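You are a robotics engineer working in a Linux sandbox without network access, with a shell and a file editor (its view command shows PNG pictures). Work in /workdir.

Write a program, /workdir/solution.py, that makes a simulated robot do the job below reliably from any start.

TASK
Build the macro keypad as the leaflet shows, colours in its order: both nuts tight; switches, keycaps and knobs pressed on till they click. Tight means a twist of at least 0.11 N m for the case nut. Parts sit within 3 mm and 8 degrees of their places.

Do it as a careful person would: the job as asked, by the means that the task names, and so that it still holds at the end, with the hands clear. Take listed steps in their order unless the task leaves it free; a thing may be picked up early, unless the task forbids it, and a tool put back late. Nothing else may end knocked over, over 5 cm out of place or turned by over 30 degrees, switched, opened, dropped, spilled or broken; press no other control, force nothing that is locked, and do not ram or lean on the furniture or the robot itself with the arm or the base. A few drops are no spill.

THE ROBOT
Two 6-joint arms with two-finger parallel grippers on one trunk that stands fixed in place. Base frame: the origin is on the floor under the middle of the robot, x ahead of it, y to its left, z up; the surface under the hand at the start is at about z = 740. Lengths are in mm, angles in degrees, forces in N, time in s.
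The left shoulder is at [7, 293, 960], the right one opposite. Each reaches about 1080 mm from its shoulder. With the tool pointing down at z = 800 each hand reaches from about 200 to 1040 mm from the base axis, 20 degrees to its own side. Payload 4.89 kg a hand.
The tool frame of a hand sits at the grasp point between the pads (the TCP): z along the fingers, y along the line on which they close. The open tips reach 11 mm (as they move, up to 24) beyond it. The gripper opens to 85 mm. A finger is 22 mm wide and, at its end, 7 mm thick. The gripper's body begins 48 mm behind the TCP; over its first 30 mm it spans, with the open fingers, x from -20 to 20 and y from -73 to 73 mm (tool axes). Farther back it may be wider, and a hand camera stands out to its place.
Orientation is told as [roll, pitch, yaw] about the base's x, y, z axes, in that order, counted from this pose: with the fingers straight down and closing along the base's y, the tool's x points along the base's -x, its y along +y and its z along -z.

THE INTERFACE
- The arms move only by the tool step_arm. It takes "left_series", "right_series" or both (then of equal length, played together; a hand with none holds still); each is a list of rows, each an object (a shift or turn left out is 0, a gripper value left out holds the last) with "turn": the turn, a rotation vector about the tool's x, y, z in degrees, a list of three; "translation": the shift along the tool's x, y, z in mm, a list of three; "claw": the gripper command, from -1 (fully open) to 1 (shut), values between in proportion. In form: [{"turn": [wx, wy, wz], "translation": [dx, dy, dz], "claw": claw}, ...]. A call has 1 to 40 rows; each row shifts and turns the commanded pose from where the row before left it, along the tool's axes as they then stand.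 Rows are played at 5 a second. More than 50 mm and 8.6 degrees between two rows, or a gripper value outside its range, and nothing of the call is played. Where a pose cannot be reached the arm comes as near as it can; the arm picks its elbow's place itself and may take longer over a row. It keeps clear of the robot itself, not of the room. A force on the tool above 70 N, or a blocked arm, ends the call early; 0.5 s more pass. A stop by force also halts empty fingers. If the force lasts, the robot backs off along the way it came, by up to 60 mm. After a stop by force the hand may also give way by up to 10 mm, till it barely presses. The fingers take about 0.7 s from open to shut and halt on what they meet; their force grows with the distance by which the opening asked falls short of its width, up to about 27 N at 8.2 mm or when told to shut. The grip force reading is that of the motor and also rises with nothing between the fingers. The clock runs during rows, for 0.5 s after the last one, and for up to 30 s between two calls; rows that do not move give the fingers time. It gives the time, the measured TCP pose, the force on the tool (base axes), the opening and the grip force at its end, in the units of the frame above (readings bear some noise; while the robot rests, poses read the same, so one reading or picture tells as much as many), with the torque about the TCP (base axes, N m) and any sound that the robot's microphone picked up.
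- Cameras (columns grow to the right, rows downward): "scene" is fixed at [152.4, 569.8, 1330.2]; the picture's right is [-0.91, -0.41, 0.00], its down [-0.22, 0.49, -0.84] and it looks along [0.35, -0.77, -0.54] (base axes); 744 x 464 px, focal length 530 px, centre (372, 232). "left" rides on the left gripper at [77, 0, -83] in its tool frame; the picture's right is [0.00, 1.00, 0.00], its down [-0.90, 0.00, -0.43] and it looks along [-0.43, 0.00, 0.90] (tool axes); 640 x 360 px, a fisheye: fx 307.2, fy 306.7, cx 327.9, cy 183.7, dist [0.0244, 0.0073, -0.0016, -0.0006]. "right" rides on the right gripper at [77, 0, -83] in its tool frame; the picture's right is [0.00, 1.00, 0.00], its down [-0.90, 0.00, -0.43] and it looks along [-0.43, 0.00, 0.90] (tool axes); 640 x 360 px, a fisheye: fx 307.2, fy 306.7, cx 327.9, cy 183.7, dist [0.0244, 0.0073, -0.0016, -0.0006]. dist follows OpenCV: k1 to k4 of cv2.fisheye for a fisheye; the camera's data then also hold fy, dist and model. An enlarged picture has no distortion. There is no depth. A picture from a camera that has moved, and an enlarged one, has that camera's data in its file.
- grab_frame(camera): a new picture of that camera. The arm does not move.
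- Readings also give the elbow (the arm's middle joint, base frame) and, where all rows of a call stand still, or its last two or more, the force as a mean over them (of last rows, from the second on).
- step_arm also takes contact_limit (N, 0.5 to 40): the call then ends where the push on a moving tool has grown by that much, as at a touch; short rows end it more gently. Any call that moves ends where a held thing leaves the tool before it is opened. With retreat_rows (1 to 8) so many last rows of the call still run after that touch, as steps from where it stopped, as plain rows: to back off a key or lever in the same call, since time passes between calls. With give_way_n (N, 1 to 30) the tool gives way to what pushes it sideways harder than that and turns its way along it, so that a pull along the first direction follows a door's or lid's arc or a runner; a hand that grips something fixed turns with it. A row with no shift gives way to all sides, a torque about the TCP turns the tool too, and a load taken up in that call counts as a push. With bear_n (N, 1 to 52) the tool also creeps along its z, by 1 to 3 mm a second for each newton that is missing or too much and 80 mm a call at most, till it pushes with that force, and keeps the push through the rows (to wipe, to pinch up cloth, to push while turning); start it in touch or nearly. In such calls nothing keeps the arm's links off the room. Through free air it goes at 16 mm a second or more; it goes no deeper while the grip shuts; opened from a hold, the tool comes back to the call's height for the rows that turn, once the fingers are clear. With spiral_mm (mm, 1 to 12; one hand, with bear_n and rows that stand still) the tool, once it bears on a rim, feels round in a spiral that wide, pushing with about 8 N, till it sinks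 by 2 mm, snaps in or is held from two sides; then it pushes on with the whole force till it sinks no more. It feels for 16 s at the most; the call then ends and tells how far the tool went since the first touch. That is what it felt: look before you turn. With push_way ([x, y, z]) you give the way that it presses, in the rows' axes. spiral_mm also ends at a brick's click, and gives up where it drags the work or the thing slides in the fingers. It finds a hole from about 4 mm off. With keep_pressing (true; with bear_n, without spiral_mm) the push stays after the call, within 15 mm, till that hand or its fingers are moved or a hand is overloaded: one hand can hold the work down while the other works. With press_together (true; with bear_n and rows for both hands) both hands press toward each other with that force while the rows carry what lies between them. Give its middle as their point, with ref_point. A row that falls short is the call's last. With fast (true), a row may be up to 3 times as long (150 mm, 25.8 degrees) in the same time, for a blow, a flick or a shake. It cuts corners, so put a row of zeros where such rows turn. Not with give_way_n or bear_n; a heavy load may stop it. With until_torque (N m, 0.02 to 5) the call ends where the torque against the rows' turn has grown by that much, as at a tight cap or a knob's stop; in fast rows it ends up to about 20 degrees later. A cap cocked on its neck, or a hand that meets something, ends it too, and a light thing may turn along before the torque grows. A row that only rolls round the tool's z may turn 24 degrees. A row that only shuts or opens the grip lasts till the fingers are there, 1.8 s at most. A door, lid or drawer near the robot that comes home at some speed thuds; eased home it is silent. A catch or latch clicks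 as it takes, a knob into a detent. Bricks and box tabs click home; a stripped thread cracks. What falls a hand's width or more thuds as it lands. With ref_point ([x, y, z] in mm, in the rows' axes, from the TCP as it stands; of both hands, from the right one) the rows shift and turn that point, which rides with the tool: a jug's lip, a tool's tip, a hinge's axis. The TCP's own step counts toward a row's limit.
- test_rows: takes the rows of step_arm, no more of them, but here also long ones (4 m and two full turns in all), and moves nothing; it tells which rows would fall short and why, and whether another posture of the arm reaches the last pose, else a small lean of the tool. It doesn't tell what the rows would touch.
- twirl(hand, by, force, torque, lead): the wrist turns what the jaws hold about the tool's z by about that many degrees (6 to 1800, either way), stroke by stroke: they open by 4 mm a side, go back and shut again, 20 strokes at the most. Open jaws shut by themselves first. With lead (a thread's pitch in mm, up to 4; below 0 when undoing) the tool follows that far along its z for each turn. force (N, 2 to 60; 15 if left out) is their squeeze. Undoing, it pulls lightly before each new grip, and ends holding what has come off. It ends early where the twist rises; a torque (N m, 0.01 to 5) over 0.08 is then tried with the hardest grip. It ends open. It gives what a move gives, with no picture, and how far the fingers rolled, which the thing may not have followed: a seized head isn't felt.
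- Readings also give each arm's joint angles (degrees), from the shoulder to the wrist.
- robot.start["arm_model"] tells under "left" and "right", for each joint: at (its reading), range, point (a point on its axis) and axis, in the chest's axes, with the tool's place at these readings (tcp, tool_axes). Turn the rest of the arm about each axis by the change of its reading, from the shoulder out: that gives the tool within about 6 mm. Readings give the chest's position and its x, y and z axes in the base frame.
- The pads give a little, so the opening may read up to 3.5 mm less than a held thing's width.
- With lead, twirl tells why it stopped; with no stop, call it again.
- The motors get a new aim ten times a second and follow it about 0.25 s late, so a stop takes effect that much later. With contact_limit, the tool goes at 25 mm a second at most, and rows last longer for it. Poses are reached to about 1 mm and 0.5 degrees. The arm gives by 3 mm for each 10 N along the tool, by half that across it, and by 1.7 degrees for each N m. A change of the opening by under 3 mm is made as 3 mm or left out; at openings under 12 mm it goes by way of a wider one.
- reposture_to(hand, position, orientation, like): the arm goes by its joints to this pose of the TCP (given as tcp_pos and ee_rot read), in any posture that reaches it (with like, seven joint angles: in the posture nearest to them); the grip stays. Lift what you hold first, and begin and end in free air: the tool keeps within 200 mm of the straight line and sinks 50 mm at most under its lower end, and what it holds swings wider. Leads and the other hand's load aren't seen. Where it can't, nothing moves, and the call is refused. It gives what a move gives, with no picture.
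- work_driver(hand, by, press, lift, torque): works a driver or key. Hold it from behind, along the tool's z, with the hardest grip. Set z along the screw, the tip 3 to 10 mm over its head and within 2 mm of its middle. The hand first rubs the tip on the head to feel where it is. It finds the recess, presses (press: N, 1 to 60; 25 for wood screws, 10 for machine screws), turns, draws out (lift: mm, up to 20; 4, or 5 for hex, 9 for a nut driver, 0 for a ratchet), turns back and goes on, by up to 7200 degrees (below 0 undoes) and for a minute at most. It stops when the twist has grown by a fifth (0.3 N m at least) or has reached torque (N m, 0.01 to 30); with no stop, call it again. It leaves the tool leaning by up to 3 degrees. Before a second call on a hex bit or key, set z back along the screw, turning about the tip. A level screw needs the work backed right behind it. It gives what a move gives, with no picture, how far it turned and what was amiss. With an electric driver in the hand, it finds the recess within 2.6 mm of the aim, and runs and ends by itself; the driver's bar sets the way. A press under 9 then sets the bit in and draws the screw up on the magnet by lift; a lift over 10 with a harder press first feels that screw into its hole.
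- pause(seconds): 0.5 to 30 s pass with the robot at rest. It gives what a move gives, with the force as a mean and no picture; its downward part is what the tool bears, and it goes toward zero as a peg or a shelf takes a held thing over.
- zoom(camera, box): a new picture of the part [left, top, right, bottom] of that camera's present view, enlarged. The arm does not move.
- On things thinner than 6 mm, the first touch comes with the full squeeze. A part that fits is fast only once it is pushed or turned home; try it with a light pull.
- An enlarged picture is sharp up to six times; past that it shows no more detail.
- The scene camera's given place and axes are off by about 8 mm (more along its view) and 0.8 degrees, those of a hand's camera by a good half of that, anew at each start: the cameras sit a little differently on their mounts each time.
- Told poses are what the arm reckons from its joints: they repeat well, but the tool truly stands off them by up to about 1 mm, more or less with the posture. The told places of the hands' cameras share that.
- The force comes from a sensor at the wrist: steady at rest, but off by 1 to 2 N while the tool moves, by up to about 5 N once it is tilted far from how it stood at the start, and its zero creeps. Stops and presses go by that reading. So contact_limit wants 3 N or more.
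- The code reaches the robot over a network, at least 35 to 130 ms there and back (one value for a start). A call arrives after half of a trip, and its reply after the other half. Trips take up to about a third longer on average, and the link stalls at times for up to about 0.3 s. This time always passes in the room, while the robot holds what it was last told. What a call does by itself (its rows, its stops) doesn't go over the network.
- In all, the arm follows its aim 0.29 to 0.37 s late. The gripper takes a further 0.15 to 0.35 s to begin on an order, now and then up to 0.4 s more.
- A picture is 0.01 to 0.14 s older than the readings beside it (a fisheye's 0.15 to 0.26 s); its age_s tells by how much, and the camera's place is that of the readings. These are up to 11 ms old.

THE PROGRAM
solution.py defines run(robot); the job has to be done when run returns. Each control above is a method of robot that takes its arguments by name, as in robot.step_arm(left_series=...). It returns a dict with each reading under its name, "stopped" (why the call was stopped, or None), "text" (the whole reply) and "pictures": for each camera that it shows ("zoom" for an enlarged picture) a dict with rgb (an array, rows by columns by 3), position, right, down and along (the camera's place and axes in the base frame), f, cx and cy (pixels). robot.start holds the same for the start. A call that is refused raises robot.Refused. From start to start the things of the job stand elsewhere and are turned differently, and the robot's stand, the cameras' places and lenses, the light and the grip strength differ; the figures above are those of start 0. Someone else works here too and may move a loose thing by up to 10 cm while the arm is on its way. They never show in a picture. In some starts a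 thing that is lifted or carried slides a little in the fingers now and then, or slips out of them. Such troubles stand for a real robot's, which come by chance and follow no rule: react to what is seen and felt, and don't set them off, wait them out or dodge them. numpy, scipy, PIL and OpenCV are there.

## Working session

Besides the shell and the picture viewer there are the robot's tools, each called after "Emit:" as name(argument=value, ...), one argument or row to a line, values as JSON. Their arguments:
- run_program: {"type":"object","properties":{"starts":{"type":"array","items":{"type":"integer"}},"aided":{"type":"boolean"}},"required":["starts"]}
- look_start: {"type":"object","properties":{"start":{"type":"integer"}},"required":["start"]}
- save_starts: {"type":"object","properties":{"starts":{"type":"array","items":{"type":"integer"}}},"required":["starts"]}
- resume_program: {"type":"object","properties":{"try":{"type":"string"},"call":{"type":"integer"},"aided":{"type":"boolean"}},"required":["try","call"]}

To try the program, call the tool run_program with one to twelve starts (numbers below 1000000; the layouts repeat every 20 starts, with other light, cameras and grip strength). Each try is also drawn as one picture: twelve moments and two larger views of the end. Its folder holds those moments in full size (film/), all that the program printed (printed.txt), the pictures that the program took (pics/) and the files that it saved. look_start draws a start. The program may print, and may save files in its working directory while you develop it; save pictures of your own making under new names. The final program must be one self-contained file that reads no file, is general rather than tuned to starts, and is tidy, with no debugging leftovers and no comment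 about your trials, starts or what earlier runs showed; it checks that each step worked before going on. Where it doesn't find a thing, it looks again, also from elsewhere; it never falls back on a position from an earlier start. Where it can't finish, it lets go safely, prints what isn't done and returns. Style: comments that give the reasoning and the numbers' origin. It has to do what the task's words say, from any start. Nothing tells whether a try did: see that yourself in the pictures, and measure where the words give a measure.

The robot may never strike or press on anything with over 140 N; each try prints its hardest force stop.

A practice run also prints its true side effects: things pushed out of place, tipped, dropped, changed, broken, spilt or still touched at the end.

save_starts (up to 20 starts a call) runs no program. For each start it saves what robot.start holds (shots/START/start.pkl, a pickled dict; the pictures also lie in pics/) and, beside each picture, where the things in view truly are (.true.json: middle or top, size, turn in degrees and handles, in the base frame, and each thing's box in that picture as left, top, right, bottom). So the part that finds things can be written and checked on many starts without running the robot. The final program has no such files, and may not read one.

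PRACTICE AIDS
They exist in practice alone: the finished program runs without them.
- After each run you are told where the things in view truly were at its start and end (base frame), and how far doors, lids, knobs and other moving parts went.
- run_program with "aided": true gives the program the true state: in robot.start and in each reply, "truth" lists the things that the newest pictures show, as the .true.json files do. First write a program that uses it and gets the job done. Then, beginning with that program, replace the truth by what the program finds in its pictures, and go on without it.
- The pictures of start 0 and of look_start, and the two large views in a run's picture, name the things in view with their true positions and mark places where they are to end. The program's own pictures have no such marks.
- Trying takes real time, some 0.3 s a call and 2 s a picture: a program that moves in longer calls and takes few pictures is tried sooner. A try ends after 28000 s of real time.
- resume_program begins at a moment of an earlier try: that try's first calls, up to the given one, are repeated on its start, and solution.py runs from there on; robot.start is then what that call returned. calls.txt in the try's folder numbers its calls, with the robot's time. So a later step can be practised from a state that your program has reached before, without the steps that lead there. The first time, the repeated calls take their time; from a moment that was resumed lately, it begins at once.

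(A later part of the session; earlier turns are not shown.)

```bash
cd /workdir; cat src/60_handling.py
```

```text
# ---------------------------------------------------------------------------------------------
# Handling: choosing a grasp, looking closely, picking up, and setting a part down elsewhere.
# A choice has a cost; one point is about as bad as losing a millimetre of room.
# ---------------------------------------------------------------------------------------------

class Grasp(NamedTuple):
    hand: Hand
    tool: Pose  # in the thing's frame
    width: float
    gap: float = 4  # on each side, before the fingers close


class Fitting(NamedTuple):
    """How a part is held on its way into the keypad, and what it meets there."""
    width: float
    tips: float  # how far above the part's foot the fingertips stay
    places: list  # where the fingers may take it, the best first
    yaws: tuple  # of the closing line, from the part's y
    rim: float  # the height above its seat at which it sticks if it misses
    stop: float  # the height above its seat at which lowering ends if it has gone in


MIDDLE, ASIDE = [(0, 0)], [(0, 0), (2.5, 0), (-2.5, 0)]  # a finger is wider than the key pitch
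FITTINGS = {
    # The pockets leave no room for fingers: these two drop in from where the tips reach the tray.
    # Closing fingers rebound, and ride up over a wide part unless they overlap it by 6 mm or so.
    WEIGHT: Fitting(56, 3, [(x, 0) for x in (0, 5, -5)], (0,), 10.2, 7.6),
    BATTERY: Fitting(46, 3, [(x, 0) for x in (0, 5, -5)], (0, 180), 10.2, 7.6),
    # The board fills the tray, so it is held by a shaft, with the pads bearing its long end.
    BOARD: Fitting(6, 11.1, SHAFTS, (0, 180), 17.8, 0.3),
    PLATE: Fitting(44, 2, [(0, y) for y in (0, 30, -30, 60, -60)], (90, -90), 16.2, 2.4),
    NUT: Fitting(17.8, 8, MIDDLE, (0,), 8.2, 6),
    SWITCH: Fitting(14, 9.8, ASIDE, (0,), 8, 1.6),
    CAP: Fitting(18, 1.5, ASIDE, (0,), 3.8, 2.1),
    KNOB: Fitting(19.6, 5, MIDDLE, (0,), 9.7, 1),
}


def likenesses(kind):
    """The turns after which a part is the same again."""
    return [Pose(R=turn(Z * yaw)) for yaw in range(0, 360, kind.period or 15)]


def upright_holds(kind):
    """(cost, tool pose in the part's frame) for the holds in which it can be built in."""
    fitting = FITTINGS[kind]
    return [(0.5 * k, Pose([*place, fitting.tips + tip_depth(fitting.width)], turn(Z * yaw) @ DOWN))
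            for k, place in enumerate(fitting.places) for yaw in fitting.yaws]


def web_holds():
    """(cost, tool pose, width) for holds on the plate that need no room beside it.

    A corner of each finger reaches 5 mm into a key hole, and they close on the web between the two.
    From its underside they lean with the camera low, which leaves them the way to turn it over.
    """
    web = np.r_[np.mean(KEYS[-2:], axis=0), 3]
    return [(10, face * Pose(web - R @ [-11 * side, 0, tip_depth(5)], R), 5)
            for face, side, lean in ((Pose(), 1, 44), (PLATE.flip, -1, -48))
            for R in (turn(Z * yaw) @ turn(Y * lean) @ DOWN for yaw in (0, 180))]


def any_holds(thing):
    """(cost, tool pose in the part's frame, width) for all holds on a part, however it lies."""
    kind, down = thing.kind, -thing.pose.R[2]
    closings = [turn(Z * yaw) @ Y for yaw in range(0, 360, 90 if kind.period else 10)] + [Z, -Z]
    for y in closings:
        if abs(y @ down) > (0.72 if kind.period or abs(y[2]) else 0.2):
            continue
        width = np.ptp(kind.points @ y)
        for lean in range(-35, 36, 7):
            z = turn(y * lean) @ unit(down - y * (y @ down))
            R = np.c_[np.cross(y, z), y, z]
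            for beyond, aside in itertools.product((4.5, 2.5, 0.5), (0, 3, -3, 6, -6)):
                cost = 0.05 * angle(z, down) + 10 * abs(y @ down) + (4.5 - beyond) + 0.4 * abs(aside) + 5 * abs(y[2])
                if width < 70 and angle(z, down) < 48:
                    yield cost, Pose(kind.middle + R @ [aside, 0, beyond - tip_depth(width)], R), width


def best_slant(kind, tool, width):
    """How far to slant the tool, camera up, so that a part in this hold is set down best.

    Gives a cost with it: most for each further regrasp, and some for what is left to gravity.
    """
    base = np.ptp(kind.solids[0][np.abs(kind.solids[0][:, 2]) < 0.1, 0]) / 2
    tipping = np.degrees(np.arctan(base / kind.middle[2]))  # from a greater tilt it falls onto its side
    options = []
    for slant in range(-28, 65, 4):  # past 64 degrees the gripper's plug meets the bench
        axes = turn(Y * slant) @ DOWN
        part = Pose(R=axes) * tool.inverse()
        spare = (fingers(round(width)).points @ axes[2]).min() - part(kind.points)[:, 2].min()
        if spare > 1.8:
            if part.tilt <= (0.6 * tipping if kind in SMALL else tipping - 5):
                options.append((0.2 * part.tilt + 0.03 * abs(slant), slant))
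            elif kind.radius < 100 and 75 < part.tilt < (110 if kind in SMALL else 100):  # on its side, half way
                options.append((60 + 0.2 * abs(part.tilt - 88) + 0.03 * abs(slant), slant))
    return min(options, default=(np.inf, 0))


class Handler(Mover):
    def __init__(self, robot):
        super().__init__(robot)
        self.misses = []  # for each grasp that failed: the tool's pose, and where the part lay

    def misses_at(self, thing):
        return sum(np.linalg.norm(place - thing.middle) < 12 for _, place in self.misses)

    def risk(self, hand, pose, width, without=None):
        """The cost of a tool pose and of the straight way into it; infinite if it can't be had."""
        if not (hand.reaches(pose) and hand.reaches(pose.back(HOVER + 15))):
            return np.inf
        points = self.skin(hand, pose, width)
        if pose.R[2, 2] > -0.97:
            points = np.vstack([points - pose.R[:, 2] * by for by in (0, 15, 30)])
        room = self.bench.room(points, 6, without)
        if room < 0.5:
            return np.inf
        repeats = sum(np.linalg.norm(miss.p - pose.p) < 8 and angle(miss.R[:, 2], pose.R[:, 2]) < 10
                      and abs(miss.R[:, 1] @ pose.R[:, 1]) > 0.93 for miss, _ in self.misses)
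        across = max(0, -hand.sign * pose.p[1] - 150)  # far on the other side, the other hand does better
        return (12 / room + 0.5 * max(0, self.bench.clutter_depth(points) + 4) + 15 * repeats
                + 0.005 * abs(hand.roll(pose)) + 0.03 * across)

    def grasp_risk(self, thing, grasp):
        """With a little more for a long way or turn, so that the hand at work is kept."""
        hand, pose = grasp.hand, thing.pose * grasp.tool
        effort = 0.005 * (np.linalg.norm(hand.aim.p - pose.p) + abs(hand.roll(pose) - hand.roll(hand.aim)))
        return self.risk(hand, pose, grasp.width + 2 * grasp.gap) + effort

    def plan_seat(self, kind, grasp, seat):
        """Of the like poses at a seat (in the case's frame), the one with most room, and its cost."""
        def risk(place):
            lifted = place.shifted(Z * FITTINGS[kind].stop * (kind not in SMALL))
            tool = self.bench.keypad.pose * lifted * grasp.tool
            return sum(self.risk(grasp.hand, tool, grasp.width + extra) for extra in (0, 6)) / 2
        return cheapest([(0, seat * like) for like in likenesses(kind)], risk)

    def plan_direct(self, thing, seat):
        """The best grasp that takes a part straight to its seat (or None), and its cost."""
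        steep = thing.pose.tilt > (3 if thing.kind in SMALL else 25)
        if steep or self.bench.lying_on(thing) or self.misses_at(thing) % 4 > 1:  # after two misses, try another way
            return None, np.inf
        width, options = FITTINGS[thing.kind].width, []
        for hand, (cost, tool) in itertools.product(self.hands, upright_holds(thing.kind)):
            cost += self.plan_seat(thing.kind, Grasp(hand, tool, width), seat)[1]
            options += [(cost, Grasp(hand, like * tool, width, gap)) for like in likenesses(thing.kind) for gap in (4, 2)]
        return cheapest(options, lambda grasp: self.grasp_risk(thing, grasp))

    def plan_look(self, thing):
        """A grasp of the air over a part, from before which it can be looked at."""
        options = []
        for hand, lean, yaw, lift in itertools.product(self.hands, (0, 25, 45), range(0, 360, 45), (0, 30, 60)):
            outward = turn(unit(np.cross(thing.middle - hand.base, Z)) * lean)  # a leaning tool reaches farther
            tool = Pose(thing.middle + Z * lift, outward @ turn(Z * yaw) @ DOWN)
            options.append((0.1 * lift + 0.3 * lean, Grasp(hand, thing.pose.inverse() * tool, 20)))
        grasp = cheapest(options, lambda grasp: self.grasp_risk(thing, grasp))[0]
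        if grasp is None:
            raise Trouble(f"the {thing} is out of reach")
        return grasp

    def plan_relay(self, thing):
        """The best grasp for setting a part down elsewhere, upright if it can be (or None)."""
        kind = thing.kind
        holds = [] if kind is BOARD else web_holds() if kind is PLATE else list(any_holds(thing))
        if thing.pose.tilt < 55:
            holds += [(cost, like * tool, FITTINGS[kind].width)
                      for cost, tool in upright_holds(kind) for like in likenesses(kind)]
        options = []
        for cost, tool, width in holds:
            if (thing.pose * tool)(fingers(round(width)).points)[:, 2].min() > TABLE_Z + 1:
                cost += best_slant(kind, tool, width)[0]
                options += [(cost, Grasp(hand, tool, width, gap)) for hand in self.hands for gap in (4, 2)]
        return cheapest(options, lambda grasp: self.grasp_risk(thing, grasp))[0]

    def plan_setting_down(self, thing, grasp, near):
        """A tool pose that sets the part down at a free place near a point, where both hands reach."""
        kind, hand = thing.kind, grasp.hand
        slant = best_slant(kind, grasp.tool, grasp.width)[1]
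        axes = [turn(Z * yaw) @ turn(Y * slant) @ DOWN @ grasp.tool.R.T for yaw in range(0, 360, 30)]
        options = []
        if kind in SMALL:  # the room around it doesn't depend on its turn
            places = [(kind.resting(R, pose(kind.middle), pose.p[2]), room)
                      for pose, room in self.bench.free_places(kind, np.eye(3)) for R in axes]
        else:
            places = [place for R in axes[::3] for place in self.bench.free_places(kind, R)]
        for pose, room in places:
            middle = pose(kind.middle)
            far = max(np.linalg.norm((middle - each.base)[:2]) for each in self.hands) > 860
            options.append((0.02 * np.linalg.norm(middle - near) + 150 / room + 10 * far, pose * grasp.tool))
        tool = cheapest(options, lambda tool: self.risk(hand, tool, grasp.width + 12))[0]
        if tool is None:
            raise Trouble(f"there is no free place for the {thing}")
        return tool

    def plan_nudge(self, thing):
        """A level stroke of the shut fingers: the hand, the pose at which it meets the part, and the shift.

        A part that hangs on the rim of its pocket is pushed downhill, any other into the open.
        """
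        def risk(stroke):
            hand, touch, shift = stroke
            return self.risk(hand, touch.shifted(-3 * unit(shift)), 0) + self.risk(hand, touch.shifted(shift), 0, thing)

        outline = thing.pose(thing.kind.cloud) - thing.middle
        shifts = []
        for shift in circle(15, 0):
            moved = outline[outline[:, 2] > 0] + thing.middle + shift
            room = min(self.bench.room(moved, 15, thing), -self.bench.clutter_depth(moved * [1, 1, 0]))
            shifts.append((10 + 60 / max(1, room), shift))
        normal = thing.pose.R[:, 2]
        if thing.kind not in SMALL and self.bench.over_keypad(thing.middle) and abs(normal[2]) < 0.998:
            shifts.append((0, 5 * unit(normal * normal[2] * [1, 1, 0])))
        options = []
        for (cost, shift), tips in itertools.product(shifts, np.arange(-2, outline[:, 2].max() - 1.5, 2)):
            way = unit(shift)
            before = outline[(outline[:, 2] > tips) & (np.abs(outline @ np.cross(Z, way)) < 8)]
            if len(before):  # the narrow side of the fingers, 11 mm from their middle, does the pushing
                p = thing.middle + way * ((before @ way).min() - 11) + Z * (tips + tip_depth(0))
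                options += [(cost + 0.3 * tips, (hand, Pose(p, np.c_[x, np.cross(-Z, x), -Z]), shift))
                            for hand in self.hands for x in (way, -way)]
        return cheapest(options, risk)[0]

    # Looking closely

    def views_of(self, hand, kind, pose, size=None):
        ends = (-65, 65) if kind.radius > 100 else (0,)
        return [hand.look(pose(kind.middle + Y * y), size or min(170, 2 * kind.radius + 45)) for y in ends]

    def approach(self, thing, grasp):
        """Looks at a part from above and then from before the grasp, and fits its pose anew."""
        hand, width = grasp.hand, grasp.width + 2 * grasp.gap
        hover = (thing.pose * grasp.tool).back(HOVER)
        level = turn_onto(hover.R[:, 2], -Z) @ hover.R
        spot = thing.pose(grasp.tool.p * [1, 1, 0])
        stands = [(cost + 2 * (R is not level) + 0.05 * (z - TRAVEL_Z), Pose(spot, R) * Pose((x, y, spot[2] - z)))
                  for cost, x, y in ((0, -55, 0), (2, -20, 65), (2, -20, -65))
                  for z in (TRAVEL_Z, 890, 940) for R in (level, hover.R)]
        above = cheapest(stands, lambda pose: 0 if hand.reaches(pose) and self.is_free(hand, pose, width) else np.inf)[0]
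        views = []
        for pose in (above or self.raised(hand, hover, 940), hover):
            self.travel(hand, pose, width)
            views += self.views_of(hand, thing.kind, thing.pose)
        for view in views:
            view.blockers += [(other.kind, other.pose) for other in self.bench.things
                              if other is not thing and other.kind not in SMALL]
        self.measure(thing, views)

    def measure(self, thing, views):
        kind, floors = thing.kind, self.bench.supports(thing.middle)
        if kind in SMALL:
            pose, score = fit_small(kind, views, thing.middle, floors, closely=True)
            there = score > 1.12 and (kind is not CAP or cap_colour(pose, views) == thing.colour)
        else:
            pose, quality = fit_large(kind, thing.pose, views, floors)
            there = quality > 0.25
        if not there:
            self.bench.phantoms.append(thing)
            raise Trouble(f"the {thing} isn't where it was")
        thing.pose = pose

    # Picking up and setting down

    def reach_for(self, thing, grasp):
        """Brings the open fingers round a part."""
        hand, goal = grasp.hand, thing.pose * grasp.tool
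        self.travel(hand, goal.back(HOVER), grasp.width + 2 * grasp.gap)
        self.misses.append((goal, thing.middle))  # until it has worked
        if hand.feel_to(goal, 5) > 2:
            raise Trouble(f"the fingers touched something on their way to the {thing}")

    def pick(self, thing, grasp):
        hand, goal = grasp.hand, thing.pose * grasp.tool
        self.reach_for(thing, grasp)
        hand.set_width(0)
        if not -3.5 < hand.width - grasp.width < 2.5:  # the pads give by up to 3.5 mm
            trouble = Trouble(f"the fingers closed to {hand.width:.0f} mm at the {thing}")
            hand.set_width(max(hand.width + 6, grasp.width + 2 * grasp.gap))  # lest they lift what they caught
            raise trouble
        self.misses.pop()
        self.bench.things.remove(thing)
        self.bench.uncovered |= thing.kind is BOARD and thing.pose.p[2] > MAT_Z + 4
        hand.thing, hand.grip_width = thing, hand.width
        off = goal.inverse()(hand.pose.p) * [1, 0, 1]  # along y the fingers have centred the part
        hand.hold = grasp.tool.inverse().shifted(-off)
        hand.move(hand.aim.shifted(Z * HOVER), step=20)

    def relay(self, thing):
        """Moves a part that was just looked at to a free place, or else the part next to it.

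        Tells whether there was a way to do either.
        """
        grasp = self.plan_relay(thing)
        if grasp is None:
            outline = thing.pose(thing.kind.cloud)
            gaps = [(other.kind.distance(other.pose, outline, 25), other) for other in self.bench.things if other is not thing]
            neighbour = cheapest([pair for pair in gaps if pair[0] < 25],
                                 lambda other: 0 if self.plan_relay(other) else np.inf)[0]
            return neighbour is not None and self.move_aside(neighbour)
        tool = self.plan_setting_down(thing, grasp, thing.middle)
        self.pick(thing, grasp)
        self.set_down(grasp.hand, tool)
        return True

    def move_aside(self, thing):
        self.approach(thing, self.plan_relay(thing) or self.plan_look(thing))
        return self.plan_relay(thing) is not None and self.relay(thing)

    def nudge(self, thing):
        """Pushes a part that can't be taken where it lies."""
        stroke = self.plan_nudge(thing)
        if stroke is None:
            raise Trouble(f"there is no room to take or to push the {thing}")
        hand, touch, shift = stroke
        start = touch.shifted(-3 * unit(shift))
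        self.misses.append((start, thing.middle))  # if it stays there, the next stroke is another
        self.travel(hand, start.back(HOVER), 0)
        if hand.feel_to(start, 5) > 2:
            raise Trouble(f"the fingers touched something on their way to the {thing}")
        hand.play(hand.rows(hand.way(start, touch.shifted(shift), 2) + 2 * [touch.shifted(shift)]), contact_limit=4)
        thing.pose = thing.pose.shifted((hand.pose.p - touch.p) * [1, 1, 0])
        hand.aim = hand.pose
        clear = hand.aim.shifted(-3 * unit(shift))
        hand.follow([clear, clear] + hand.way(clear, clear.back(HOVER), 20))

    def set_down(self, hand, tool):
        thing = hand.thing
        self.travel(hand, tool.shifted(Z * HOVER))
        for height, step in ((8, 5), (-0.3, 2)):
            hand.feel_to(tool.shifted(Z * height), step)
        thing.pose = hand.pose * hand.hold
        hand.let_go(4 if thing.kind is PLATE else 6)  # the fingers may be in its holes
        self.bench.things.append(thing)
        if thing.kind is PLATE and thing.pose.tilt > 45:  # rising fingers would push it back over its edge
            hand.move(hand.aim.shifted(-25 * unit(hand.aim.R[:, 2] * [1, 1, 0])), step=3)
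        hand.move(hand.aim.back(HOVER), step=20)
        if thing.pose.tilt < 75:  # it tips over its lowest edge onto its foot
            edge = min(thing.pose(thing.kind.points), key=lambda point: point[2])
            thing.pose = thing.pose.turned(turn_onto(thing.pose.R[:, 2], Z), edge)
            thing.pose = thing.kind.resting(thing.pose.R, thing.middle, self.bench.floors(thing.middle)[0])
```

```bash
cd /workdir; cat src/50_bench.py src/30_things.py
```

```text
# ---------------------------------------------------------------------------------------------
# The bench: what is known to lie where, and how much room there is.
# ---------------------------------------------------------------------------------------------

# The points, 1 mm apart in the case's frame, at which pictures of the keypad are compared.
KEYPAD_FIELD = np.dstack([*np.mgrid[-29:30, -121:122], np.full((59, 243), PLATE_TOP + 8)])


class Bench:
    def __init__(self):
        self.keypad = Thing(CASE, Pose())  # the case with all that is in it, as one thing
        self.face = CASE  # what shows on top of it, which is what the next part has to meet
        self.built = []  # the parts that are in place, with their poses in the case's frame
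        self.things = []  # the loose parts
        self.missing = []  # the names of the small parts that the survey didn't find
        self.phantoms = []  # things of a survey that a close look didn't find
        self.uncovered = False  # whether something that lay on other things was lifted since the survey
        self.mat = self.leaflet = None
        self.map = self.clutter = None  # an overhead picture, and the depth (mm) inside other things

    def add_built(self, thing, seat):
        self.built.append(Thing(thing.kind, seat, thing.colour))
        self.keypad.kind = combined([Thing(CASE, Pose())] + self.built)
        on_top = [part for part in self.built if part.pose.p[2] >= PLATE_Z]
        self.face = combined([Thing(PINS, Pose())] + on_top) if on_top else self.keypad.kind

    # Reading the survey

    def read(self, views, middle):
        """Makes the list of things anew from survey pictures around a point; the last two are of the keypad."""
        def hide(shape, pose):
            for view in views + whole:
                view.blockers.append((shape, pose))

        former, self.things, self.uncovered, whole = self.things, [], False, []
        self.map = Overhead(views, middle, (360, 500), MAT_Z + 8, 1.0)
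        if self.mat is None:  # mat and leaflet stand square to the bench, the leaflet behind the mat
            square = np.arange(-8, 9.0)
            self.mat = find_large(MAT, views, middle, TABLE_Z, (130, 200), square)[0]
            self.leaflet = find_large(LEAFLET, views, self.mat((144 + 45, 0, 0)), TABLE_Z, (35, 120), square)[0]
        hide(LEAFLET, self.leaflet.shifted(X * 12))  # its pictures look like parts; its foot may touch one
        self.find_case(views, middle)
        rags = self.find_rags(views, middle)
        # Parts are found best with the keypad hidden, but one that has slipped may lie on it.
        whole, views = views, [view.behind(self.keypad.kind, self.keypad.pose) for view in views]
        for kind in (BOARD, PLATE, BATTERY, WEIGHT):
            if not any(part.kind is kind for part in self.built):
                found = self.find_part(kind, views, views, np.r_[middle[:2], MAT_Z + 5 * (kind is BOARD)], (320, 450))
                if found[1] < 0.42:
                    fallen = self.find_part(kind, whole[-2:], whole, self.keypad.pose.p + Z * 14, (70, 130))
                    stayed = [self.fit_part(kind, thing.pose, whole) for thing in former if thing.kind is kind]
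                    found = max(found, fallen, *stayed, key=lambda pair: pair[1])
                if found[1] > 0.28 + 0.1 * self.doubts(found[0]):
                    self.things.append(found[0])
                    hide(kind, found[0].pose)
        top = Overhead(whole[-2:], self.keypad.pose.p, (70, 160), MAT_Z + PLATE_TOP + 8, 1.0)
        guesses = [self.guesses_at(whole, top, spot) for spot in small_spots(top) if self.over_keypad(spot)]
        top = Overhead(views, middle, (360, 500), MAT_Z + 8, 1.0)
        self.share_out(guesses + [self.guesses_at(views, self.map, spot) for spot in small_spots(top)])
        self.find_clutter(top, rags)

    def find_case(self, views, middle):
        fits = [find_large(self.keypad.kind, views, middle, MAT_Z, (250, 350)),
                refine(self.keypad.kind, self.keypad.pose, views, FLAT, (3, 2, 1.5, 1))]
        pose, quality = max(fits, key=lambda fit: fit[1])
        if quality < 0.2:
            raise Trouble("the case can't be seen")
        # Its outline is the same both ways round. While it is empty its bright studs tell the way.
        ends = (pose, pose * Pose(R=turn(Z * 180)))
        if self.built:
            self.keypad.pose = min(ends, key=lambda end: abs(wrap(end.yaw - self.keypad.pose.yaw)))
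        else:
            studs = Shape(STUD_RODS)
            self.keypad.pose = min(ends, key=lambda end: paint_of(CASE, pixels_of(studs, end, views)).mean())

    def find_rags(self, views, middle):
        """Coloured patches wider than any part. They are kept out of the search for parts."""
        top = Overhead(views, middle, (360, 500), MAT_Z + 8, 1.0)
        patches = np.uint8(coloured(top.rgb, 0.3) & top.clear)
        cores = cv2.morphologyEx(patches, cv2.MORPH_OPEN, cv2.getStructuringElement(cv2.MORPH_ELLIPSE, (65, 65)))
        for outline in cv2.findContours(cores, cv2.RETR_EXTERNAL, cv2.CHAIN_APPROX_SIMPLE)[0]:
            rim = top.ground(cv2.approxPolyDP(cv2.convexHull(outline), 3, True)[:, 0], top.z)
            for view in views:
                view.blockers.append((Shape([[rim, rim - Z]]), Pose()))
        return cores > 0

    def find_part(self, kind, first_views, views, middle, reach):
        """A large part around a point, and the quality. Some of the views serve for the first guess."""
        if kind is PLATE:
            return self.fit_part(kind, find_holes(first_views, middle, reach), views)
        return self.fit_part(kind, find_large(kind, first_views, middle, middle[2], reach)[0], views)

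    def fit_part(self, kind, rough, views):
        pose, quality = fit_large(kind, rough, views, self.supports(rough(kind.middle)))
        return Thing(kind, pose), quality

    def guesses_at(self, views, top, spot):
        """For each small part that may lie at a spot: its score and the thing."""
        views = sorted((view for view in views if view.shows(spot + circle(12, 0)).mean() > 0.6),
                       key=lambda view: angle(view.camera.p - spot, Z))
        views = views[:1] + [view for view in views if np.linalg.norm(view.camera.p - views[0].camera.p) > 20][:1]
        guesses = {}
        for kind, bonus in likely_kinds(top, spot).items() if views else ():
            pose, score = fit_small(kind, views, spot, self.supports(spot))
            thing = Thing(kind, pose, cap_colour(pose, views) if kind is CAP else None)
            built = [Thing(part.kind, self.keypad.pose * part.pose) for part in self.built if part.kind is kind]
            if all(np.linalg.norm((part.middle - thing.middle)[:2]) > 8 for part in built):
                guesses[str(thing)] = (score + bonus - 0.25 * self.doubts(thing) - 0.2 * self.over_keypad(spot), thing)
        return guesses

    def doubts(self, thing):
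        """How often a close look has failed to find such a thing at its place."""
        return sum(other.kind is thing.kind and np.linalg.norm(other.middle - thing.middle) < 10
                   for other in self.phantoms)

    def share_out(self, guesses):
        """Gives each small part that is still wanted one of the spots, for the best sum of scores."""
        wanted = ["nut", "knob"] * 2 + ["switch"] * 6 + [f"{colour} cap" for colour in CAP_HUES]
        for thing in self.built:
            if thing.kind in SMALL:
                wanted.remove(str(thing))
        scores = np.array([[guess.get(name, (0, None))[0] for name in wanted] for guess in guesses])
        self.missing = list(wanted)
        for k, slot in zip(*linear_sum_assignment(-scores.reshape(len(guesses), len(wanted)))):
            if scores[k, slot] > 0.85:
                self.things.append(guesses[k][wanted[slot]][1])
                self.missing.remove(wanted[slot])

    def add_stray(self, name, before, after):
        """Takes the greatest change between two pictures of the keypad for a part that is missing."""
        colour, _, noun = name.rpartition(" ")
        kind = next(kind for kind in SMALL if kind.name == noun)
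        change = np.linalg.norm(after / np.median(after / before) - before, axis=2)  # the exposure varies
        change = cv2.GaussianBlur(np.minimum(change, 3), (0, 0), 5, borderType=cv2.BORDER_CONSTANT)
        spots = self.keypad.pose(KEYPAD_FIELD)
        for thing in self.things + self.phantoms:
            change[np.linalg.norm((spots - thing.middle)[..., :2], axis=2) < 15] = 0
        spot = spots[np.unravel_index(change.argmax(), change.shape)]
        if change.max() > 1:  # the cameras' grain and the hand's scatter make up to 0.6
            self.things.append(Thing(kind, Pose(spot - kind.middle), colour or None))

    def find_clutter(self, top, rags):
        """Whatever else is coloured or dark, such as rags and the board's rests."""
        value = self.map.rgb.max(2)
        usual = cv2.medianBlur(np.uint8(np.clip(value, 0, 255)), 61)
        odd = (coloured(self.map.rgb, 0.35) | (value < 0.5 * usual)) & top.clear
        for thing in self.things:
            odd &= ~self.map.cover(thing.kind, thing.pose, 3 if thing.kind in (WEIGHT, BATTERY) else 6)
        odd = cv2.morphologyEx(np.uint8(odd), cv2.MORPH_OPEN, np.ones((6, 6))) | rags
        odd = cv2.morphologyEx(odd, cv2.MORPH_CLOSE, np.ones((9, 9)))
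        self.clutter = cv2.distanceTransform(odd, cv2.DIST_L2, 5) - cv2.distanceTransform(1 - odd, cv2.DIST_L2, 5)

    # Room

    def on_mat(self, points):
        """How far inside the mat's rim points are; negative outside."""
        return -(np.abs(self.mat.inverse()(points)[..., :2]) - MAT.points.max(0)[:2]).max(-1)

    def floors(self, point):
        """The heights on which something at this point may rest."""
        inside = self.on_mat(point)
        return [z for z, possible in ((MAT_Z, inside > -5), (TABLE_Z, inside < 5)) if possible]

    def over_keypad(self, point):
        return bool((np.abs(self.keypad.pose.inverse()(point)[:2]) < CASE.points.max(0)[:2] + 2).all())

    def supports(self, point):
        """Like floors, but on the keypad its levels: holes, plate, switches, caps; or pockets, tray, rim."""
        if not self.over_keypad(point):
            return self.floors(point)
        plate = any(part.kind is PLATE for part in self.built)
        return [MAT_Z + z for z in ((PLATE_Z + 1, PLATE_TOP, 32, 43.5) if plate else (POCKET_Z, BOARD_Z, PLATE_Z, RIM_Z))]

    def room(self, points, limit, without=None):
        """How near points come to anything rigid, up to a limit. The floor counts only if touched."""
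        if points[:, 2].min() < TABLE_Z + 1:
            return -1.0
        limit = (-self.on_mat(points[points[:, 2] < MAT_Z + 1])).min(initial=limit)
        for thing in [self.keypad, Thing(LEAFLET, self.leaflet)] + self.things:
            if thing is not without:
                limit = thing.kind.distance(thing.pose, points, limit)
        return limit

    def clutter_depth(self, points):
        """How far points reach into the clutter, taken as heaps as steep as a crumpled rag."""
        inside = sample(self.clutter, self.map.project(points)[:, None])[:, 0]
        heap = np.minimum(np.minimum(3 * (inside + 2), 11 + 0.8 * inside), 150)
        floor = np.where(self.on_mat(points) > 0, MAT_Z, TABLE_Z)
        return float(np.minimum(inside + 2, floor + heap - points[:, 2]).max())

    def lying_on(self, thing):
        """The loose things that cover some of this one."""
        above = np.vstack([thing.pose(thing.kind.cloud) + Z * lift for lift in (4, 8, 14)])
        return [other for other in self.things if other.middle[2] > thing.middle[2] + 3
                and other.kind.distance(other.pose, above, 2) < 1]

    def free_places(self, kind, R):
        """Poses with these axes in which a part lies flat and free, with the room that is left."""
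        # No farther from the mat than the parts were laid out, so that the bench is there.
        for spot in self.mat(box(np.arange(-270, 130, 15), np.arange(-330, 331, 15), [0])):
            floor = self.floors(spot)[0]
            pose = kind.resting(R, spot, floor)
            outline = pose(kind.cloud)
            inside = self.on_mat(outline)
            if (inside.min() > 6 or inside.max() < -10) and self.clutter_depth(outline * [1, 1, 0]) < -8:
                room = self.room(outline + 2 * Z, 25)
                if room > 7:
                    yield pose, room


# ---------------------------------------------------------------------------------------------
# The things of the job. Sizes were measured in enlarged pictures. Each frame has its origin
# under the middle of the thing, z up and y along its length, as it stands in the keypad.
# ---------------------------------------------------------------------------------------------

TABLE_Z = 740.2
MAT_Z = 748.2

# Places in the case's frame. The studs stand off the middle line, so board and plate are keyed.
STUDS = [(8, 108), (8, -108)]
SHAFTS = [(0, -46), (0, -77)]
KEYS = [(0, 80 - 19.05 * k) for k in range(6)]  # the usual key pitch, from the end without knobs
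POCKETS = {"weight": (0, 45), "battery": (0, -45)}
POCKET_Z, BOARD_Z, PLATE_Z, RIM_Z, PLATE_TOP, STUD_TOP, SHAFT_TOP = 5.2, 15.4, 17.0, 20.3, 25.0, 33.2, 36.4

# Hues after white balance.
CAP_HUES = {"red": 3, "orange": 26, "yellow": 51, "green": 129, "blue": 221, "white": None}


class Kind(Shape):
    """A shape with what else is known of such things.

    period: the turn about z after which it is the same again (0 if it is round).
    tilts: the tilts at which it can lie still on a flat floor.
    """

    def __init__(self, name, solids, marks=(), step=1.0, walls=None, period=360, tilts=(0,), hue=None):
        super().__init__(solids, marks, step, walls)
        self.name, self.period, self.tilts, self.hue = name, period, tilts, hue
        self.flip = Pose(2 * self.middle * Z, turn(Y * 180))  # turns it over in its place


def pin(bottom, top, at=(0, 0)):
    """A stud or a shaft: 6 mm thick, with a chamfer."""
    return [circle(3, bottom, at), circle(3, top - 2, at), circle(2.1, top, at)]


STUD_RODS = [pin(BOARD_Z, STUD_TOP, at) for at in STUDS]
PINS = Kind("pins", STUD_RODS + [pin(PLATE_TOP, SHAFT_TOP, at) for at in SHAFTS])  # all that passes the plate
SHAFT = Kind("shaft", [pin(PLATE_TOP - 1, SHAFT_TOP)], [circle(2.1, SHAFT_TOP)], step=0.5)
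CASE = Kind("case", [[rectangle(27.6, 125.5, 0, 3), rectangle(30.7, 128.6, 18.6, 4.5), rectangle(29.7, 127.6, RIM_Z, 4)]]
            + STUD_RODS,
            [rectangle(22.6, 120.6, RIM_Z), rectangle(15.5, 28.5, BOARD_Z, at=POCKETS["weight"]),
             rectangle(16.5, 23.5, BOARD_Z, at=POCKETS["battery"])], step=2, hue=222,
            walls=[block(27, 125, 0, BOARD_Z - 2.5, 1)] + STUD_RODS  # a low floor, so that the pockets show
            + [[rectangle(2.5, 125.5, 0, at=(25.1 * s, 0)), rectangle(4, 128, 20.2, at=(26.6 * s, 0))] for s in (1, -1)]
            + [[rectangle(27.6, 2.5, 0, at=(0, 123 * s)), rectangle(30, 4, 20.2, at=(0, 124.6 * s))] for s in (1, -1)])
BOARD = Kind("board", [block(22, 120, 0, 1.6, 0.1, 1.5)]
             + [rod(r, 1.6, top, at, 0.6) for at in SHAFTS for r, top in ((6, 8.6), (3, 20.6))],
             [circle(3.3, 1.6, at) for at in STUDS] + [rectangle(7, 7, 1.6, at=at) for at in KEYS],
             step=1.5, hue=136)
PLATE = Kind("plate", [block(22, 120, 0, 8, 0.5, 1.5)],
             [rectangle(21.75, 119.75, 7.85)] + [circle(3.3, 8, at) for at in STUDS] + [circle(7.1, 8, at) for at in SHAFTS]
             + [rectangle(7.05, 7.05, 8, at=at) for at in KEYS], step=1.5,
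             walls=[[box((7.05 * s, 22 * s), (-120, 120), (0, 8))] for s in (1, -1)]  # the last two key holes are open
             + [[box((-8, 8), ends, (0, 8))] for ends in ((-120, -22.3), (-8.2, -3.25), (10.85, 120))])
PLATE_HOLES = Kind("holes", [rod(1, 0, 8)], PLATE.marks[1:], step=1.5)
STUD_HOLES = Kind("holes", [rod(0.1, 0, 0.1)], [circle(3.3, z, at) for at in STUDS for z in (0, 8)], step=0.7)
WEIGHT = Kind("weight", [block(15, 28, 0, 10, 0.6)], [rectangle(14.7, 27.7, 9.8)], step=1.5, period=180, hue=44)
BATTERY = Kind("battery", [block(16, 23, 0, 10, 0.8)], [rectangle(15.6, 22.6, 9.7)], step=1.5, hue=165)
LABEL_ENDS = box(np.arange(2, 8, 0.3), np.r_[-17:-11.5:0.3, 12:17.3:0.3], [10])  # of the battery's longer line of print
CREASE = np.vstack([np.linspace((x - 12, -22.4, 10), (x + 12, 22.4, 10), 60) for x in (-0.5, 0.5)])
NUT = Kind("nut", [rod(6.8, 0, 6), [circle(8.5, 5.8), circle(8.9, 6.5), circle(8.9, 15.2), circle(8.2, 16)]],
           [circle(3.35, 16), circle(3.35, 0)], period=0, tilts=(0, 90, 180))
SWITCH = Kind("switch", [[rectangle(5.9, 5.9, 0)] + [rectangle(6.9, 6.9, z, 1, corner_points=2) for z in (1, 8)],
                         block(7.8, 7.8, 8, 9, 0.2, 0.8), block(7, 7, 8.4, 14, 0.6, 1.4),
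                         block(3.5, 3.5, 13.9, 14.1, 0.05), rod(2, 14, 18)], step=0.8, period=90, tilts=(0, 80, 100, 140))
SWITCH_COLOURS = [(30, 30, 30)] * 2 + [(200, 200, 200)] + [(170, 50, 50)] * 2  # of its solids
CAP = Kind("cap", [[rectangle(9, 9, 0, 1.4), rectangle(9, 9, 6, 1.6), rectangle(7, 7, 12, 1.7)]],
           [rectangle(3.3, 3.3, 0, 0.5), rectangle(9, 9, 0, 1.4), rectangle(7, 7, 12, 1.7)], period=90, tilts=(0, 90, 108, 180))
KNOB = Kind("knob", [[circle(9.7, 0), circle(9.75, 14), circle(7.5, 16.3), circle(4.5, 18.1), circle(1, 18.9)]],
            [circle(3.7, 0), circle(9.7, 0), circle(9.75, 14)], period=0, tilts=(0, 90, 180))
MAT = Kind("mat", [block(144, 329, 0, 8, 0.5, 8)], step=6, period=180)
# The leaflet leans back by 30 degrees from its foot, which lies on the frame's y axis.
LEAFLET = Kind("leaflet", [[rectangle(150, 210, 0, at=(150, 0)), rectangle(2, 210, 260, at=(152, 0))]], step=4)
SMALL = (NUT, SWITCH, CAP, KNOB)


class Thing:
    def __init__(self, kind, pose, colour=None):
        self.kind, self.pose, self.colour = kind, pose, colour

    @property
    def middle(self):
        return self.pose(self.kind.middle)

    def __str__(self):
        return f"{self.colour} cap" if self.colour else self.kind.name


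def combined(things):
    """One shape, in the frame of the first thing, for things that are put together."""
    frame = things[0].pose.inverse()
    solids, marks, walls = ([(frame * thing.pose)(points) for thing in things for points in getattr(thing.kind, part)]
                            for part in ("solids", "marks", "walls"))
    return Kind("keypad", [[solid] for solid in solids], marks, 1.5, [[wall] for wall in walls], hue=CASE.hue)


class Trouble(Exception):
    """A step didn't work; the text says what was seen or felt."""
```

```bash
cd /workdir; ls runs | tail -12; d=$(ls -d runs/035_start54); cat $d/printed.txt | head -30; grep -n "yellow" $d/log.txt | head -20; cat dev/hook.py
```

```text
031_start43
031_start51
032_start37
033_start34
034_start35
035_start36
035_start54
035_start55
035_start57
035_start59
035_start63
035_start71
yellow cap, attempt 1: the keypad isn't where it was
yellow cap, attempt 2: step_arm was refused: the rows must be a list of 1 to 40 entries
yellow cap, attempt 3: step_arm was refused: the rows must be a list of 1 to 40 entries
yellow cap, attempt 4: step_arm was refused: the rows must be a list of 1 to 40 entries
yellow cap, attempt 5: step_arm was refused: the rows must be a list of 1 to 40 entries
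yellow cap, attempt 6: step_arm was refused: the rows must be a list of 1 to 40 entries
yellow cap, attempt 7: step_arm was refused: the rows must be a list of 1 to 40 entries
yellow cap, attempt 8: step_arm was refused: the rows must be a list of 1 to 40 entries
yellow cap, attempt 9: step_arm was refused: the rows must be a list of 1 to 40 entries
yellow cap, attempt 10: step_arm was refused: the rows must be a list of 1 to 40 entries
Stopped because step_arm was refused: the rows must be a list of 1 to 40 entries. Not built in: yellow cap, green cap, blue cap, white cap, knob, knob.
step_arm was refused: the rows must be a list of 1 to 40 entries
built 14 sim 1019.2
8:    71 c39 leaflet ['red', 'orange', 'yellow', 'green', 'blue', 'white']
217:   941 c355 TAKE yellow cap
219:   952 c360   pick yellow cap left [ 378.3 -414.7  766.1] y-93.5 t0.0 w 18 gap 4 risk 11.1
224:   963 c367   set down yellow cap [ 393.5 -156.9  740.2] y30.0 t0.0 tool [ 394.6 -158.6  766.4] y-60.0 t0.0
226:   968 c369   set down yellow cap [ 393.5 -156.9  740.2] y30.0 t0.0 tool [ 394.6 -158.6  766.4] y-60.0 t0.0
228:   973 c371   set down yellow cap [ 393.5 -156.9  740.2] y30.0 t0.0 tool [ 394.6 -158.6  766.4] y-60.0 t0.0
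230:   978 c373   set down yellow cap [ 393.5 -156.9  740.2] y30.0 t0.0 tool [ 394.6 -158.6  766.4] y-60.0 t0.0
232:   983 c375   set down yellow cap [ 393.5 -156.9  740.2] y30.0 t0.0 tool [ 394.6 -158.6  766.4] y-60.0 t0.0
234:   988 c377   set down yellow cap [ 393.5 -156.9  740.2] y30.0 t0.0 tool [ 394.6 -158.6  766.4] y-60.0 t0.0
236:   994 c379   set down yellow cap [ 393.5 -156.9  740.2] y30.0 t0.0 tool [ 394.6 -158.6  766.4] y-60.0 t0.0
238:   998 c381   set down yellow cap [ 393.5 -156.9  740.2] y30.0 t0.0 tool [ 394.6 -158.6  766.4] y-60.0 t0.0
240:  1003 c383   set down yellow cap [ 393.5 -156.9  740.2] y30.0 t0.0 tool [ 394.6 -158.6  766.4] y-60.0 t0.0
242:  1008 c385   set down yellow cap [ 393.5 -156.9  740.2] y30.0 t0.0 tool [ 394.6 -158.6  766.4] y-60.0 t0.0


# ======== development hook (not part of the final program) ========
import pickle, time, traceback
np.set_printoptions(suppress=True,precision=2,linewidth=200)
Pose.__repr__=lambda s:f'{s.p.round(1)} y{s.yaw:.1f} t{s.tilt:.1f}'
EV=[]; NOW=[0.,0]; LOGF=open('log.txt','w'); NV=[0]
def say(*a): print(f'{NOW[0]:6.0f} c{NOW[1]}',*a,file=LOGF,flush=True)
class Spy:
    def __init__(s,r): s.r=r; s.start=r.start; s.Refused=r.Refused; s.prev=None
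    def __getattr__(s,n):
        def f(**k):
            o=getattr(s.r,n)(**k); NOW[0]=o.get('time_s',NOW[0]); NOW[1]+=1; s.last=o
            if n=='zoom' and s.prev=='step_arm' and 32<NOW[1]<200 and SETTLE:
                pp=s.r.pause(seconds=0.6); o2=s.r.zoom(**k); NOW[1]+=2
                a,b=(x['pictures']['zoom']['rgb'].mean(2)[100:400,170:470].astype(np.float32) for x in (o,o2))
                say('   settle',np.round(cv2.phaseCorrelate(cv2.GaussianBlur(a,(0,0),1.5),cv2.GaussianBlur(b,(0,0),1.5),cv2.createHanningWindow((300,300),cv2.CV_32F))[0],1),np.array(pp[k['camera']+'_tcp_pos'])-s.moved[k['camera']+'_tcp_pos'],round(o['pictures']['zoom']['f'])); o=o2
            s.prev=n
            if n=='step_arm': s.moved=o
            snd=[l for l in o['text'].split('\n') if 'heard' in l]
            if snd or (o['stopped'] and 'contact_limit' not in k) or n=='twirl': say('   !',n,o['stopped'],*snd,o.get('fingers rolled',''))
            return o
        return f
def wrap_(cls,name,after=None,before=None):
    f=getattr(cls,name)
    def g(s,*a,**k):
        b=before(s,*a,**k) if before else None
        r=f(s,*a,**k)
        if after: after(s,r,b,*a,**k)
        return r
    setattr(cls,name,g)
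def _z(s,v,b,*a):
    v.id=NOW[1]; v.meta=dict(id=NOW[1],f=v.f,centre=v.centre,camera=(v.camera.p,v.camera.R),side=s.side,width=s.width,tool=(s.pose.p,s.pose.R),hand=s)
wrap_(Hand,'zoom',_z)
def pk(p): return (p.p,p.R)
def tk(t): return (t.kind.name,t.colour,pk(t.pose))
def vk(v):
    m=dict(v.meta); m['white']=m.pop('hand').white; m['blockers']=[(getattr(s,'name','fingers'),pk(p)) for s,p in v.blockers]; return m
B_=[None]
def event(tag,views,**k):
    b=B_[0].bench
    EV.append(dict(tag=tag,views=[vk(v) for v in views],built=[tk(t) for t in b.built],things=[tk(t) for t in b.things],keypad=pk(b.keypad.pose),mat=b.mat and pk(b.mat),leaflet=b.leaflet and pk(b.leaflet),**k))
    pickle.dump(EV,open('events.pkl','wb'))
_refine=refine; _fs=fit_small; _fl=fit_large
def refine(shape,pose,views,freedom=FLAT,reaches=(2,1.2,.7,.5),axes=np.eye(3)):
    import sys; who=sys._getframe(1).f_code.co_name
    if who=='<genexpr>': who=sys._getframe(2).f_code.co_name
    r=_refine(shape,pose,views,freedom,reaches,axes)
    if who in('check_hold','seat_error','final_check'):
        d=r[0](shape.middle)-pose(shape.middle)
        say('  ',who,shape.name,f'q{r[1]:.2f}','d',d@axes,'rot',turn_vector(r[0].R@pose.R.T)@axes,*([r[0]] if who=='find_keypad' else []))
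        event(who,views,kind=shape.name,start=pk(pose),result=pk(r[0]),quality=r[1],freedom=freedom,reaches=reaches,axes=axes)
    return r
def fit_small(kind,views,spot,floors,closely=False):
    t=time.time(); r=_fs(kind,views,spot,floors,closely)
    if closely:
        say('   fit',kind.name,r[0],f's{r[1]:.2f}','d',r[0](kind.middle)-spot,f'{time.time()-t:.1f}s'); event('fit_small',views,kind=kind.name,spot=spot,floors=floors,result=pk(r[0]),quality=r[1])
    return r
def fit_large(kind,pose,views,floors):
    r=_fl(kind,pose,views,floors); say('   fit',kind.name,r[0],f'q{r[1]:.2f}','d',r[0].p-pose.p); event('fit_large',views,kind=kind.name,start=pk(pose),floors=floors,result=pk(r[0]),quality=r[1]); return r
_fk=fit_keypad
def fit_keypad(shape,pose,views,near):
    r=_fk(shape,pose,views,near); loc=pose.inverse()(near)
    say('   keypad',f'q{r[1]:.2f}','d',(r[0](loc)-near)[:2],r[0]); event('find_keypad',views,kind='face',start=pk(pose),near=near,result=pk(r[0]),quality=r[1]); return r
def _rb(s,views,middle): event('survey',views,middle=middle)
def _ra(s,r,b,views,middle):
    import collections
    say('survey',s.keypad.pose,dict(collections.Counter(str(t).split()[0][:3] for t in s.things)))
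    im=(255*np.clip(s.map.rgb/255.,0,1)**.8).astype(np.uint8); im[np.abs(s.clutter)<1.1]=(255,0,255)
    for t in s.things+[s.keypad,Thing(MAT,s.mat),Thing(LEAFLET,s.leaflet)]:
        for u in s.map.project(t.kind.edges(t.pose,s.map)[0]): cv2.circle(im,tuple(np.round(np.clip(u,-9999,9999)).astype(int)),0,(0,255,255),-1)
        if t.kind in SMALL: cv2.putText(im,f'{str(t)[:3]}{t.pose.tilt:.0f}',tuple(int(a) for a in s.map.project(t.middle)+[12,0]),0,.5,(255,255,0))
    cv2.imwrite(f'map{NOW[1]:04d}.jpg',im[:,:,::-1])
wrap_(Bench,'read',_ra,_rb)
wrap_(Mover,'read_leaflet',lambda s,r,b:say('leaflet',r))
wrap_(Hand,'calibrate',lambda s,r,b:say('calibrate',s.side,round(r,2),(MOUNT.inverse()*s.mount).p,s.white))
wrap_(Hand,'feel_to',lambda s,r,b,goal,step:say('   feel left',round(r,1),'F',s.force,'off',s.pose.inverse()(goal.p)[:2],'stop' if s.stopped else '',*(['at',(B_[0].bench.keypad.pose.inverse()*s.pose*s.hold).p,s.side[0],round((s.pose*Pose(R=DOWN)).yaw)] if s.thing else [])))
wrap_(Hand,'press',lambda s,r,b,f:say('   press',f,'sank',round(b-s.pose.p[2],1),'F',s.force),lambda s,f:s.pose.p[2])
wrap_(Handler,'pick',lambda s,r,b,t,g:say('   picked w',g.hand.width),lambda s,t,g:say('  pick',t,g.hand.side,t.pose*g.tool*Pose(R=DOWN),'w',round(g.width,1),'gap',g.gap,'risk',round(s.risk(g.hand,t.pose*g.tool,g.width+2*g.gap),1)))
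wrap_(Handler,'set_down',None,lambda s,h,t:say('  set down',h.thing,t*h.hold,'tool',t*Pose(R=DOWN)))
def _state(s):
    b=s.bench
    return dict(built=[tk(t) for t in b.built],keypad=pk(b.keypad.pose),hands=[(pk(h.mount),h.white) for h in s.hands])
wrap_(Builder,'finish_off',None,lambda s,t,h,seat:say('FINISH OFF',t))
wrap_(Builder,'build_in',None,lambda s,n,seat:(say('TAKE',n),pickle.dump(_state(s),open(f'state{NOW[1]:04d}.pkl','wb'))))
_ti=Trouble.__init__
def _t(s,*a): say('TROUBLE',*a); _ti(s,*a)
Trouble.__init__=_t
_bi=Builder.__init__
def _b(s,r): _bi(s,r); B_[0]=s
Builder.__init__=_b
def _as(s,r,b,name,before,after):
    ch=cv2.GaussianBlur(np.minimum(np.linalg.norm(after/np.median(after/before)-before,axis=2),3),(0,0),5,borderType=cv2.BORDER_CONSTANT)
    say('   stray',name,s.missing,round(float(ch.max()),2),KEYPAD_FIELD[np.unravel_index(ch.argmax(),ch.shape)],len(s.things)-b)
    cv2.imwrite(f'diff{NOW[1]:04d}.png',np.clip(np.vstack([before**2,after**2,np.dstack([ch*80]*3)]),0,255)[:,:,::-1].astype(np.uint8))
wrap_(Bench,'add_stray',_as,lambda s,*a:len(s.things))
wrap_(Handler,'plan_nudge',lambda s,r,b,t:say('  NUDGE',t,t.pose,r and (r[0].side,r[1]*Pose(R=DOWN),r[2])))
DROPS={}
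STOP=None; PER=1; DROPPED=[]
RNG=[None]
def _drop(s,r,b,hand):
    th=hand.thing; k=th.kind; key=k.name
    if not DROPS.get(key) or DROPPED.count(len(s.bench.built))>=PER: return
    DROPPED.append(len(s.bench.built))
    if RNG[0] is None: RNG[0]=np.random.default_rng(int(abs(s.robot.start['right_tcp_pos'][0]*1000+hand.white[0]*1e6)))
    g=RNG[0]; DROPS[key]-=1; kp=s.bench.keypad.pose; cur=kp.inverse()*hand.aim*hand.hold
    if k in SMALL: p=cur.p+[g.normal(0,4),g.normal(0,8),-g.uniform(8,26)]; yaw=g.normal(0,8)
    else:
        high=g.random()<.35
        p=np.r_[g.uniform(-45,45),cur.p[1]+(g.uniform(-40,40) if high else 0),cur.p[2] if high else SHAFT_TOP+7]; yaw=g.normal(0,15)*high
    hand.move(kp*Pose(p,turn(Z*yaw)@cur.R)*hand.hold.inverse()); say('DROP',th,p,round(yaw))
    hand.thing=None; hand.set_width(min(85,hand.width+10)); raise Trouble('test drop')
wrap_(Builder,'check_hold',_drop)
_steps=steps
def steps(c): return _steps(c)[:STOP]
wrap_(Builder,'find_shaft',lambda s,r,b,v,seat:say('   shaft',(r.p-seat.p)[:2]))
SETTLE=False
RESUME=None
if RESUME:
    import base64; STS=pickle.loads(base64.b64decode(RESUME)); MORE=1
    KINDS={k.name:k for k in (WEIGHT,BATTERY,BOARD,PLATE)+SMALL}
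    def _gr(s):
        global STOP
        NOW[1],ST=STS[min(STS,key=lambda t:abs(t-s.robot.start['time_s']))]; STOP=len(ST['built'])+MORE; say('RESUME',s.robot.start['time_s'],list(STS))
        for h,(m,w) in zip(s.hands,ST['hands']): h.mount,h.white=Pose(*m),np.array(w)
        s.bench.keypad.pose=Pose(*ST['keypad'])
        for n,c,p in ST['built']: s.bench.add_built(Thing(KINDS[n],None,c),Pose(*p))
    Builder.get_ready=_gr
_run=run
def run(robot):
    t=time.time(); robot.start.setdefault('chest position',[0,0,960])
    try: _run(Spy(robot))
    except Exception: say(traceback.format_exc()); print('CRASH',traceback.format_exc()[-200:])
    finally: say('END built',len(B_[0].bench.built),'real',round(time.time()-t)); print('built',len(B_[0].bench.built),'sim',NOW[0])
```

```bash
cd /workdir; d=runs/035_start54; ls $d | head -30 | tr '\n' ' '; sed -n 217,227p $d/log.txt; grep -nE "^ *(35[5-9]|36[0-9])\b" $d/calls.txt | cut -c1-260
```

```text
calls.txt events.pkl film film.png log.txt map0036.jpg map0122.jpg pics printed.txt solution.py state0039.pkl state0056.pkl state0075.pkl state0099.pkl state0146.pkl state0167.pkl state0187.pkl state0206.pkl state0226.pkl state0246.pkl state0265.pkl state0284.pkl state0316.pkl state0336.pkl state0355.pkl    941 c355 TAKE yellow cap
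   952 c360    fit cap [ 378.5 -412.2  740.2] y-3.5 t0.0 s1.74 d [-1.09  0.78 -0.  ] 1.6s
   952 c360   pick yellow cap left [ 378.3 -414.7  766.1] y-93.5 t0.0 w 18 gap 4 risk 11.1
   958 c362    feel left 0.2 F [ 1.  -0.8  0.3] off [-0.48 -0.36] 
   961 c364    picked w 17.7
   962 c366    keypad q0.00 d [0. 0.] [608.8 -95.8 748.2] y-0.1 t0.0
   962 c366 TROUBLE the keypad isn't where it was
   963 c367   set down yellow cap [ 393.5 -156.9  740.2] y30.0 t0.0 tool [ 394.6 -158.6  766.4] y-60.0 t0.0
   967 c368 TROUBLE step_arm was refused: the rows must be a list of 1 to 40 entries
   968 c369   set down yellow cap [ 393.5 -156.9  740.2] y30.0 t0.0 tool [ 394.6 -158.6  766.4] y-60.0 t0.0
   972 c370 TROUBLE step_arm was refused: the rows must be a list of 1 to 40 entries
355:355 941.5 s zoom
356:356 945.2 s step_arm
357:357 950.8 s step_arm
358:358 950.8 s zoom
359:359 952.0 s step_arm
360:360 952.0 s zoom
361:361 955.1 s step_arm
362:362 958.0 s step_arm
363:363 959.3 s step_arm
364:364 960.6 s step_arm
365:365 961.6 s step_arm
366:366 961.7 s zoom
367:367 962.7 s step_arm
368:368 966.8 s step_arm
369:369 967.8 s step_arm
```

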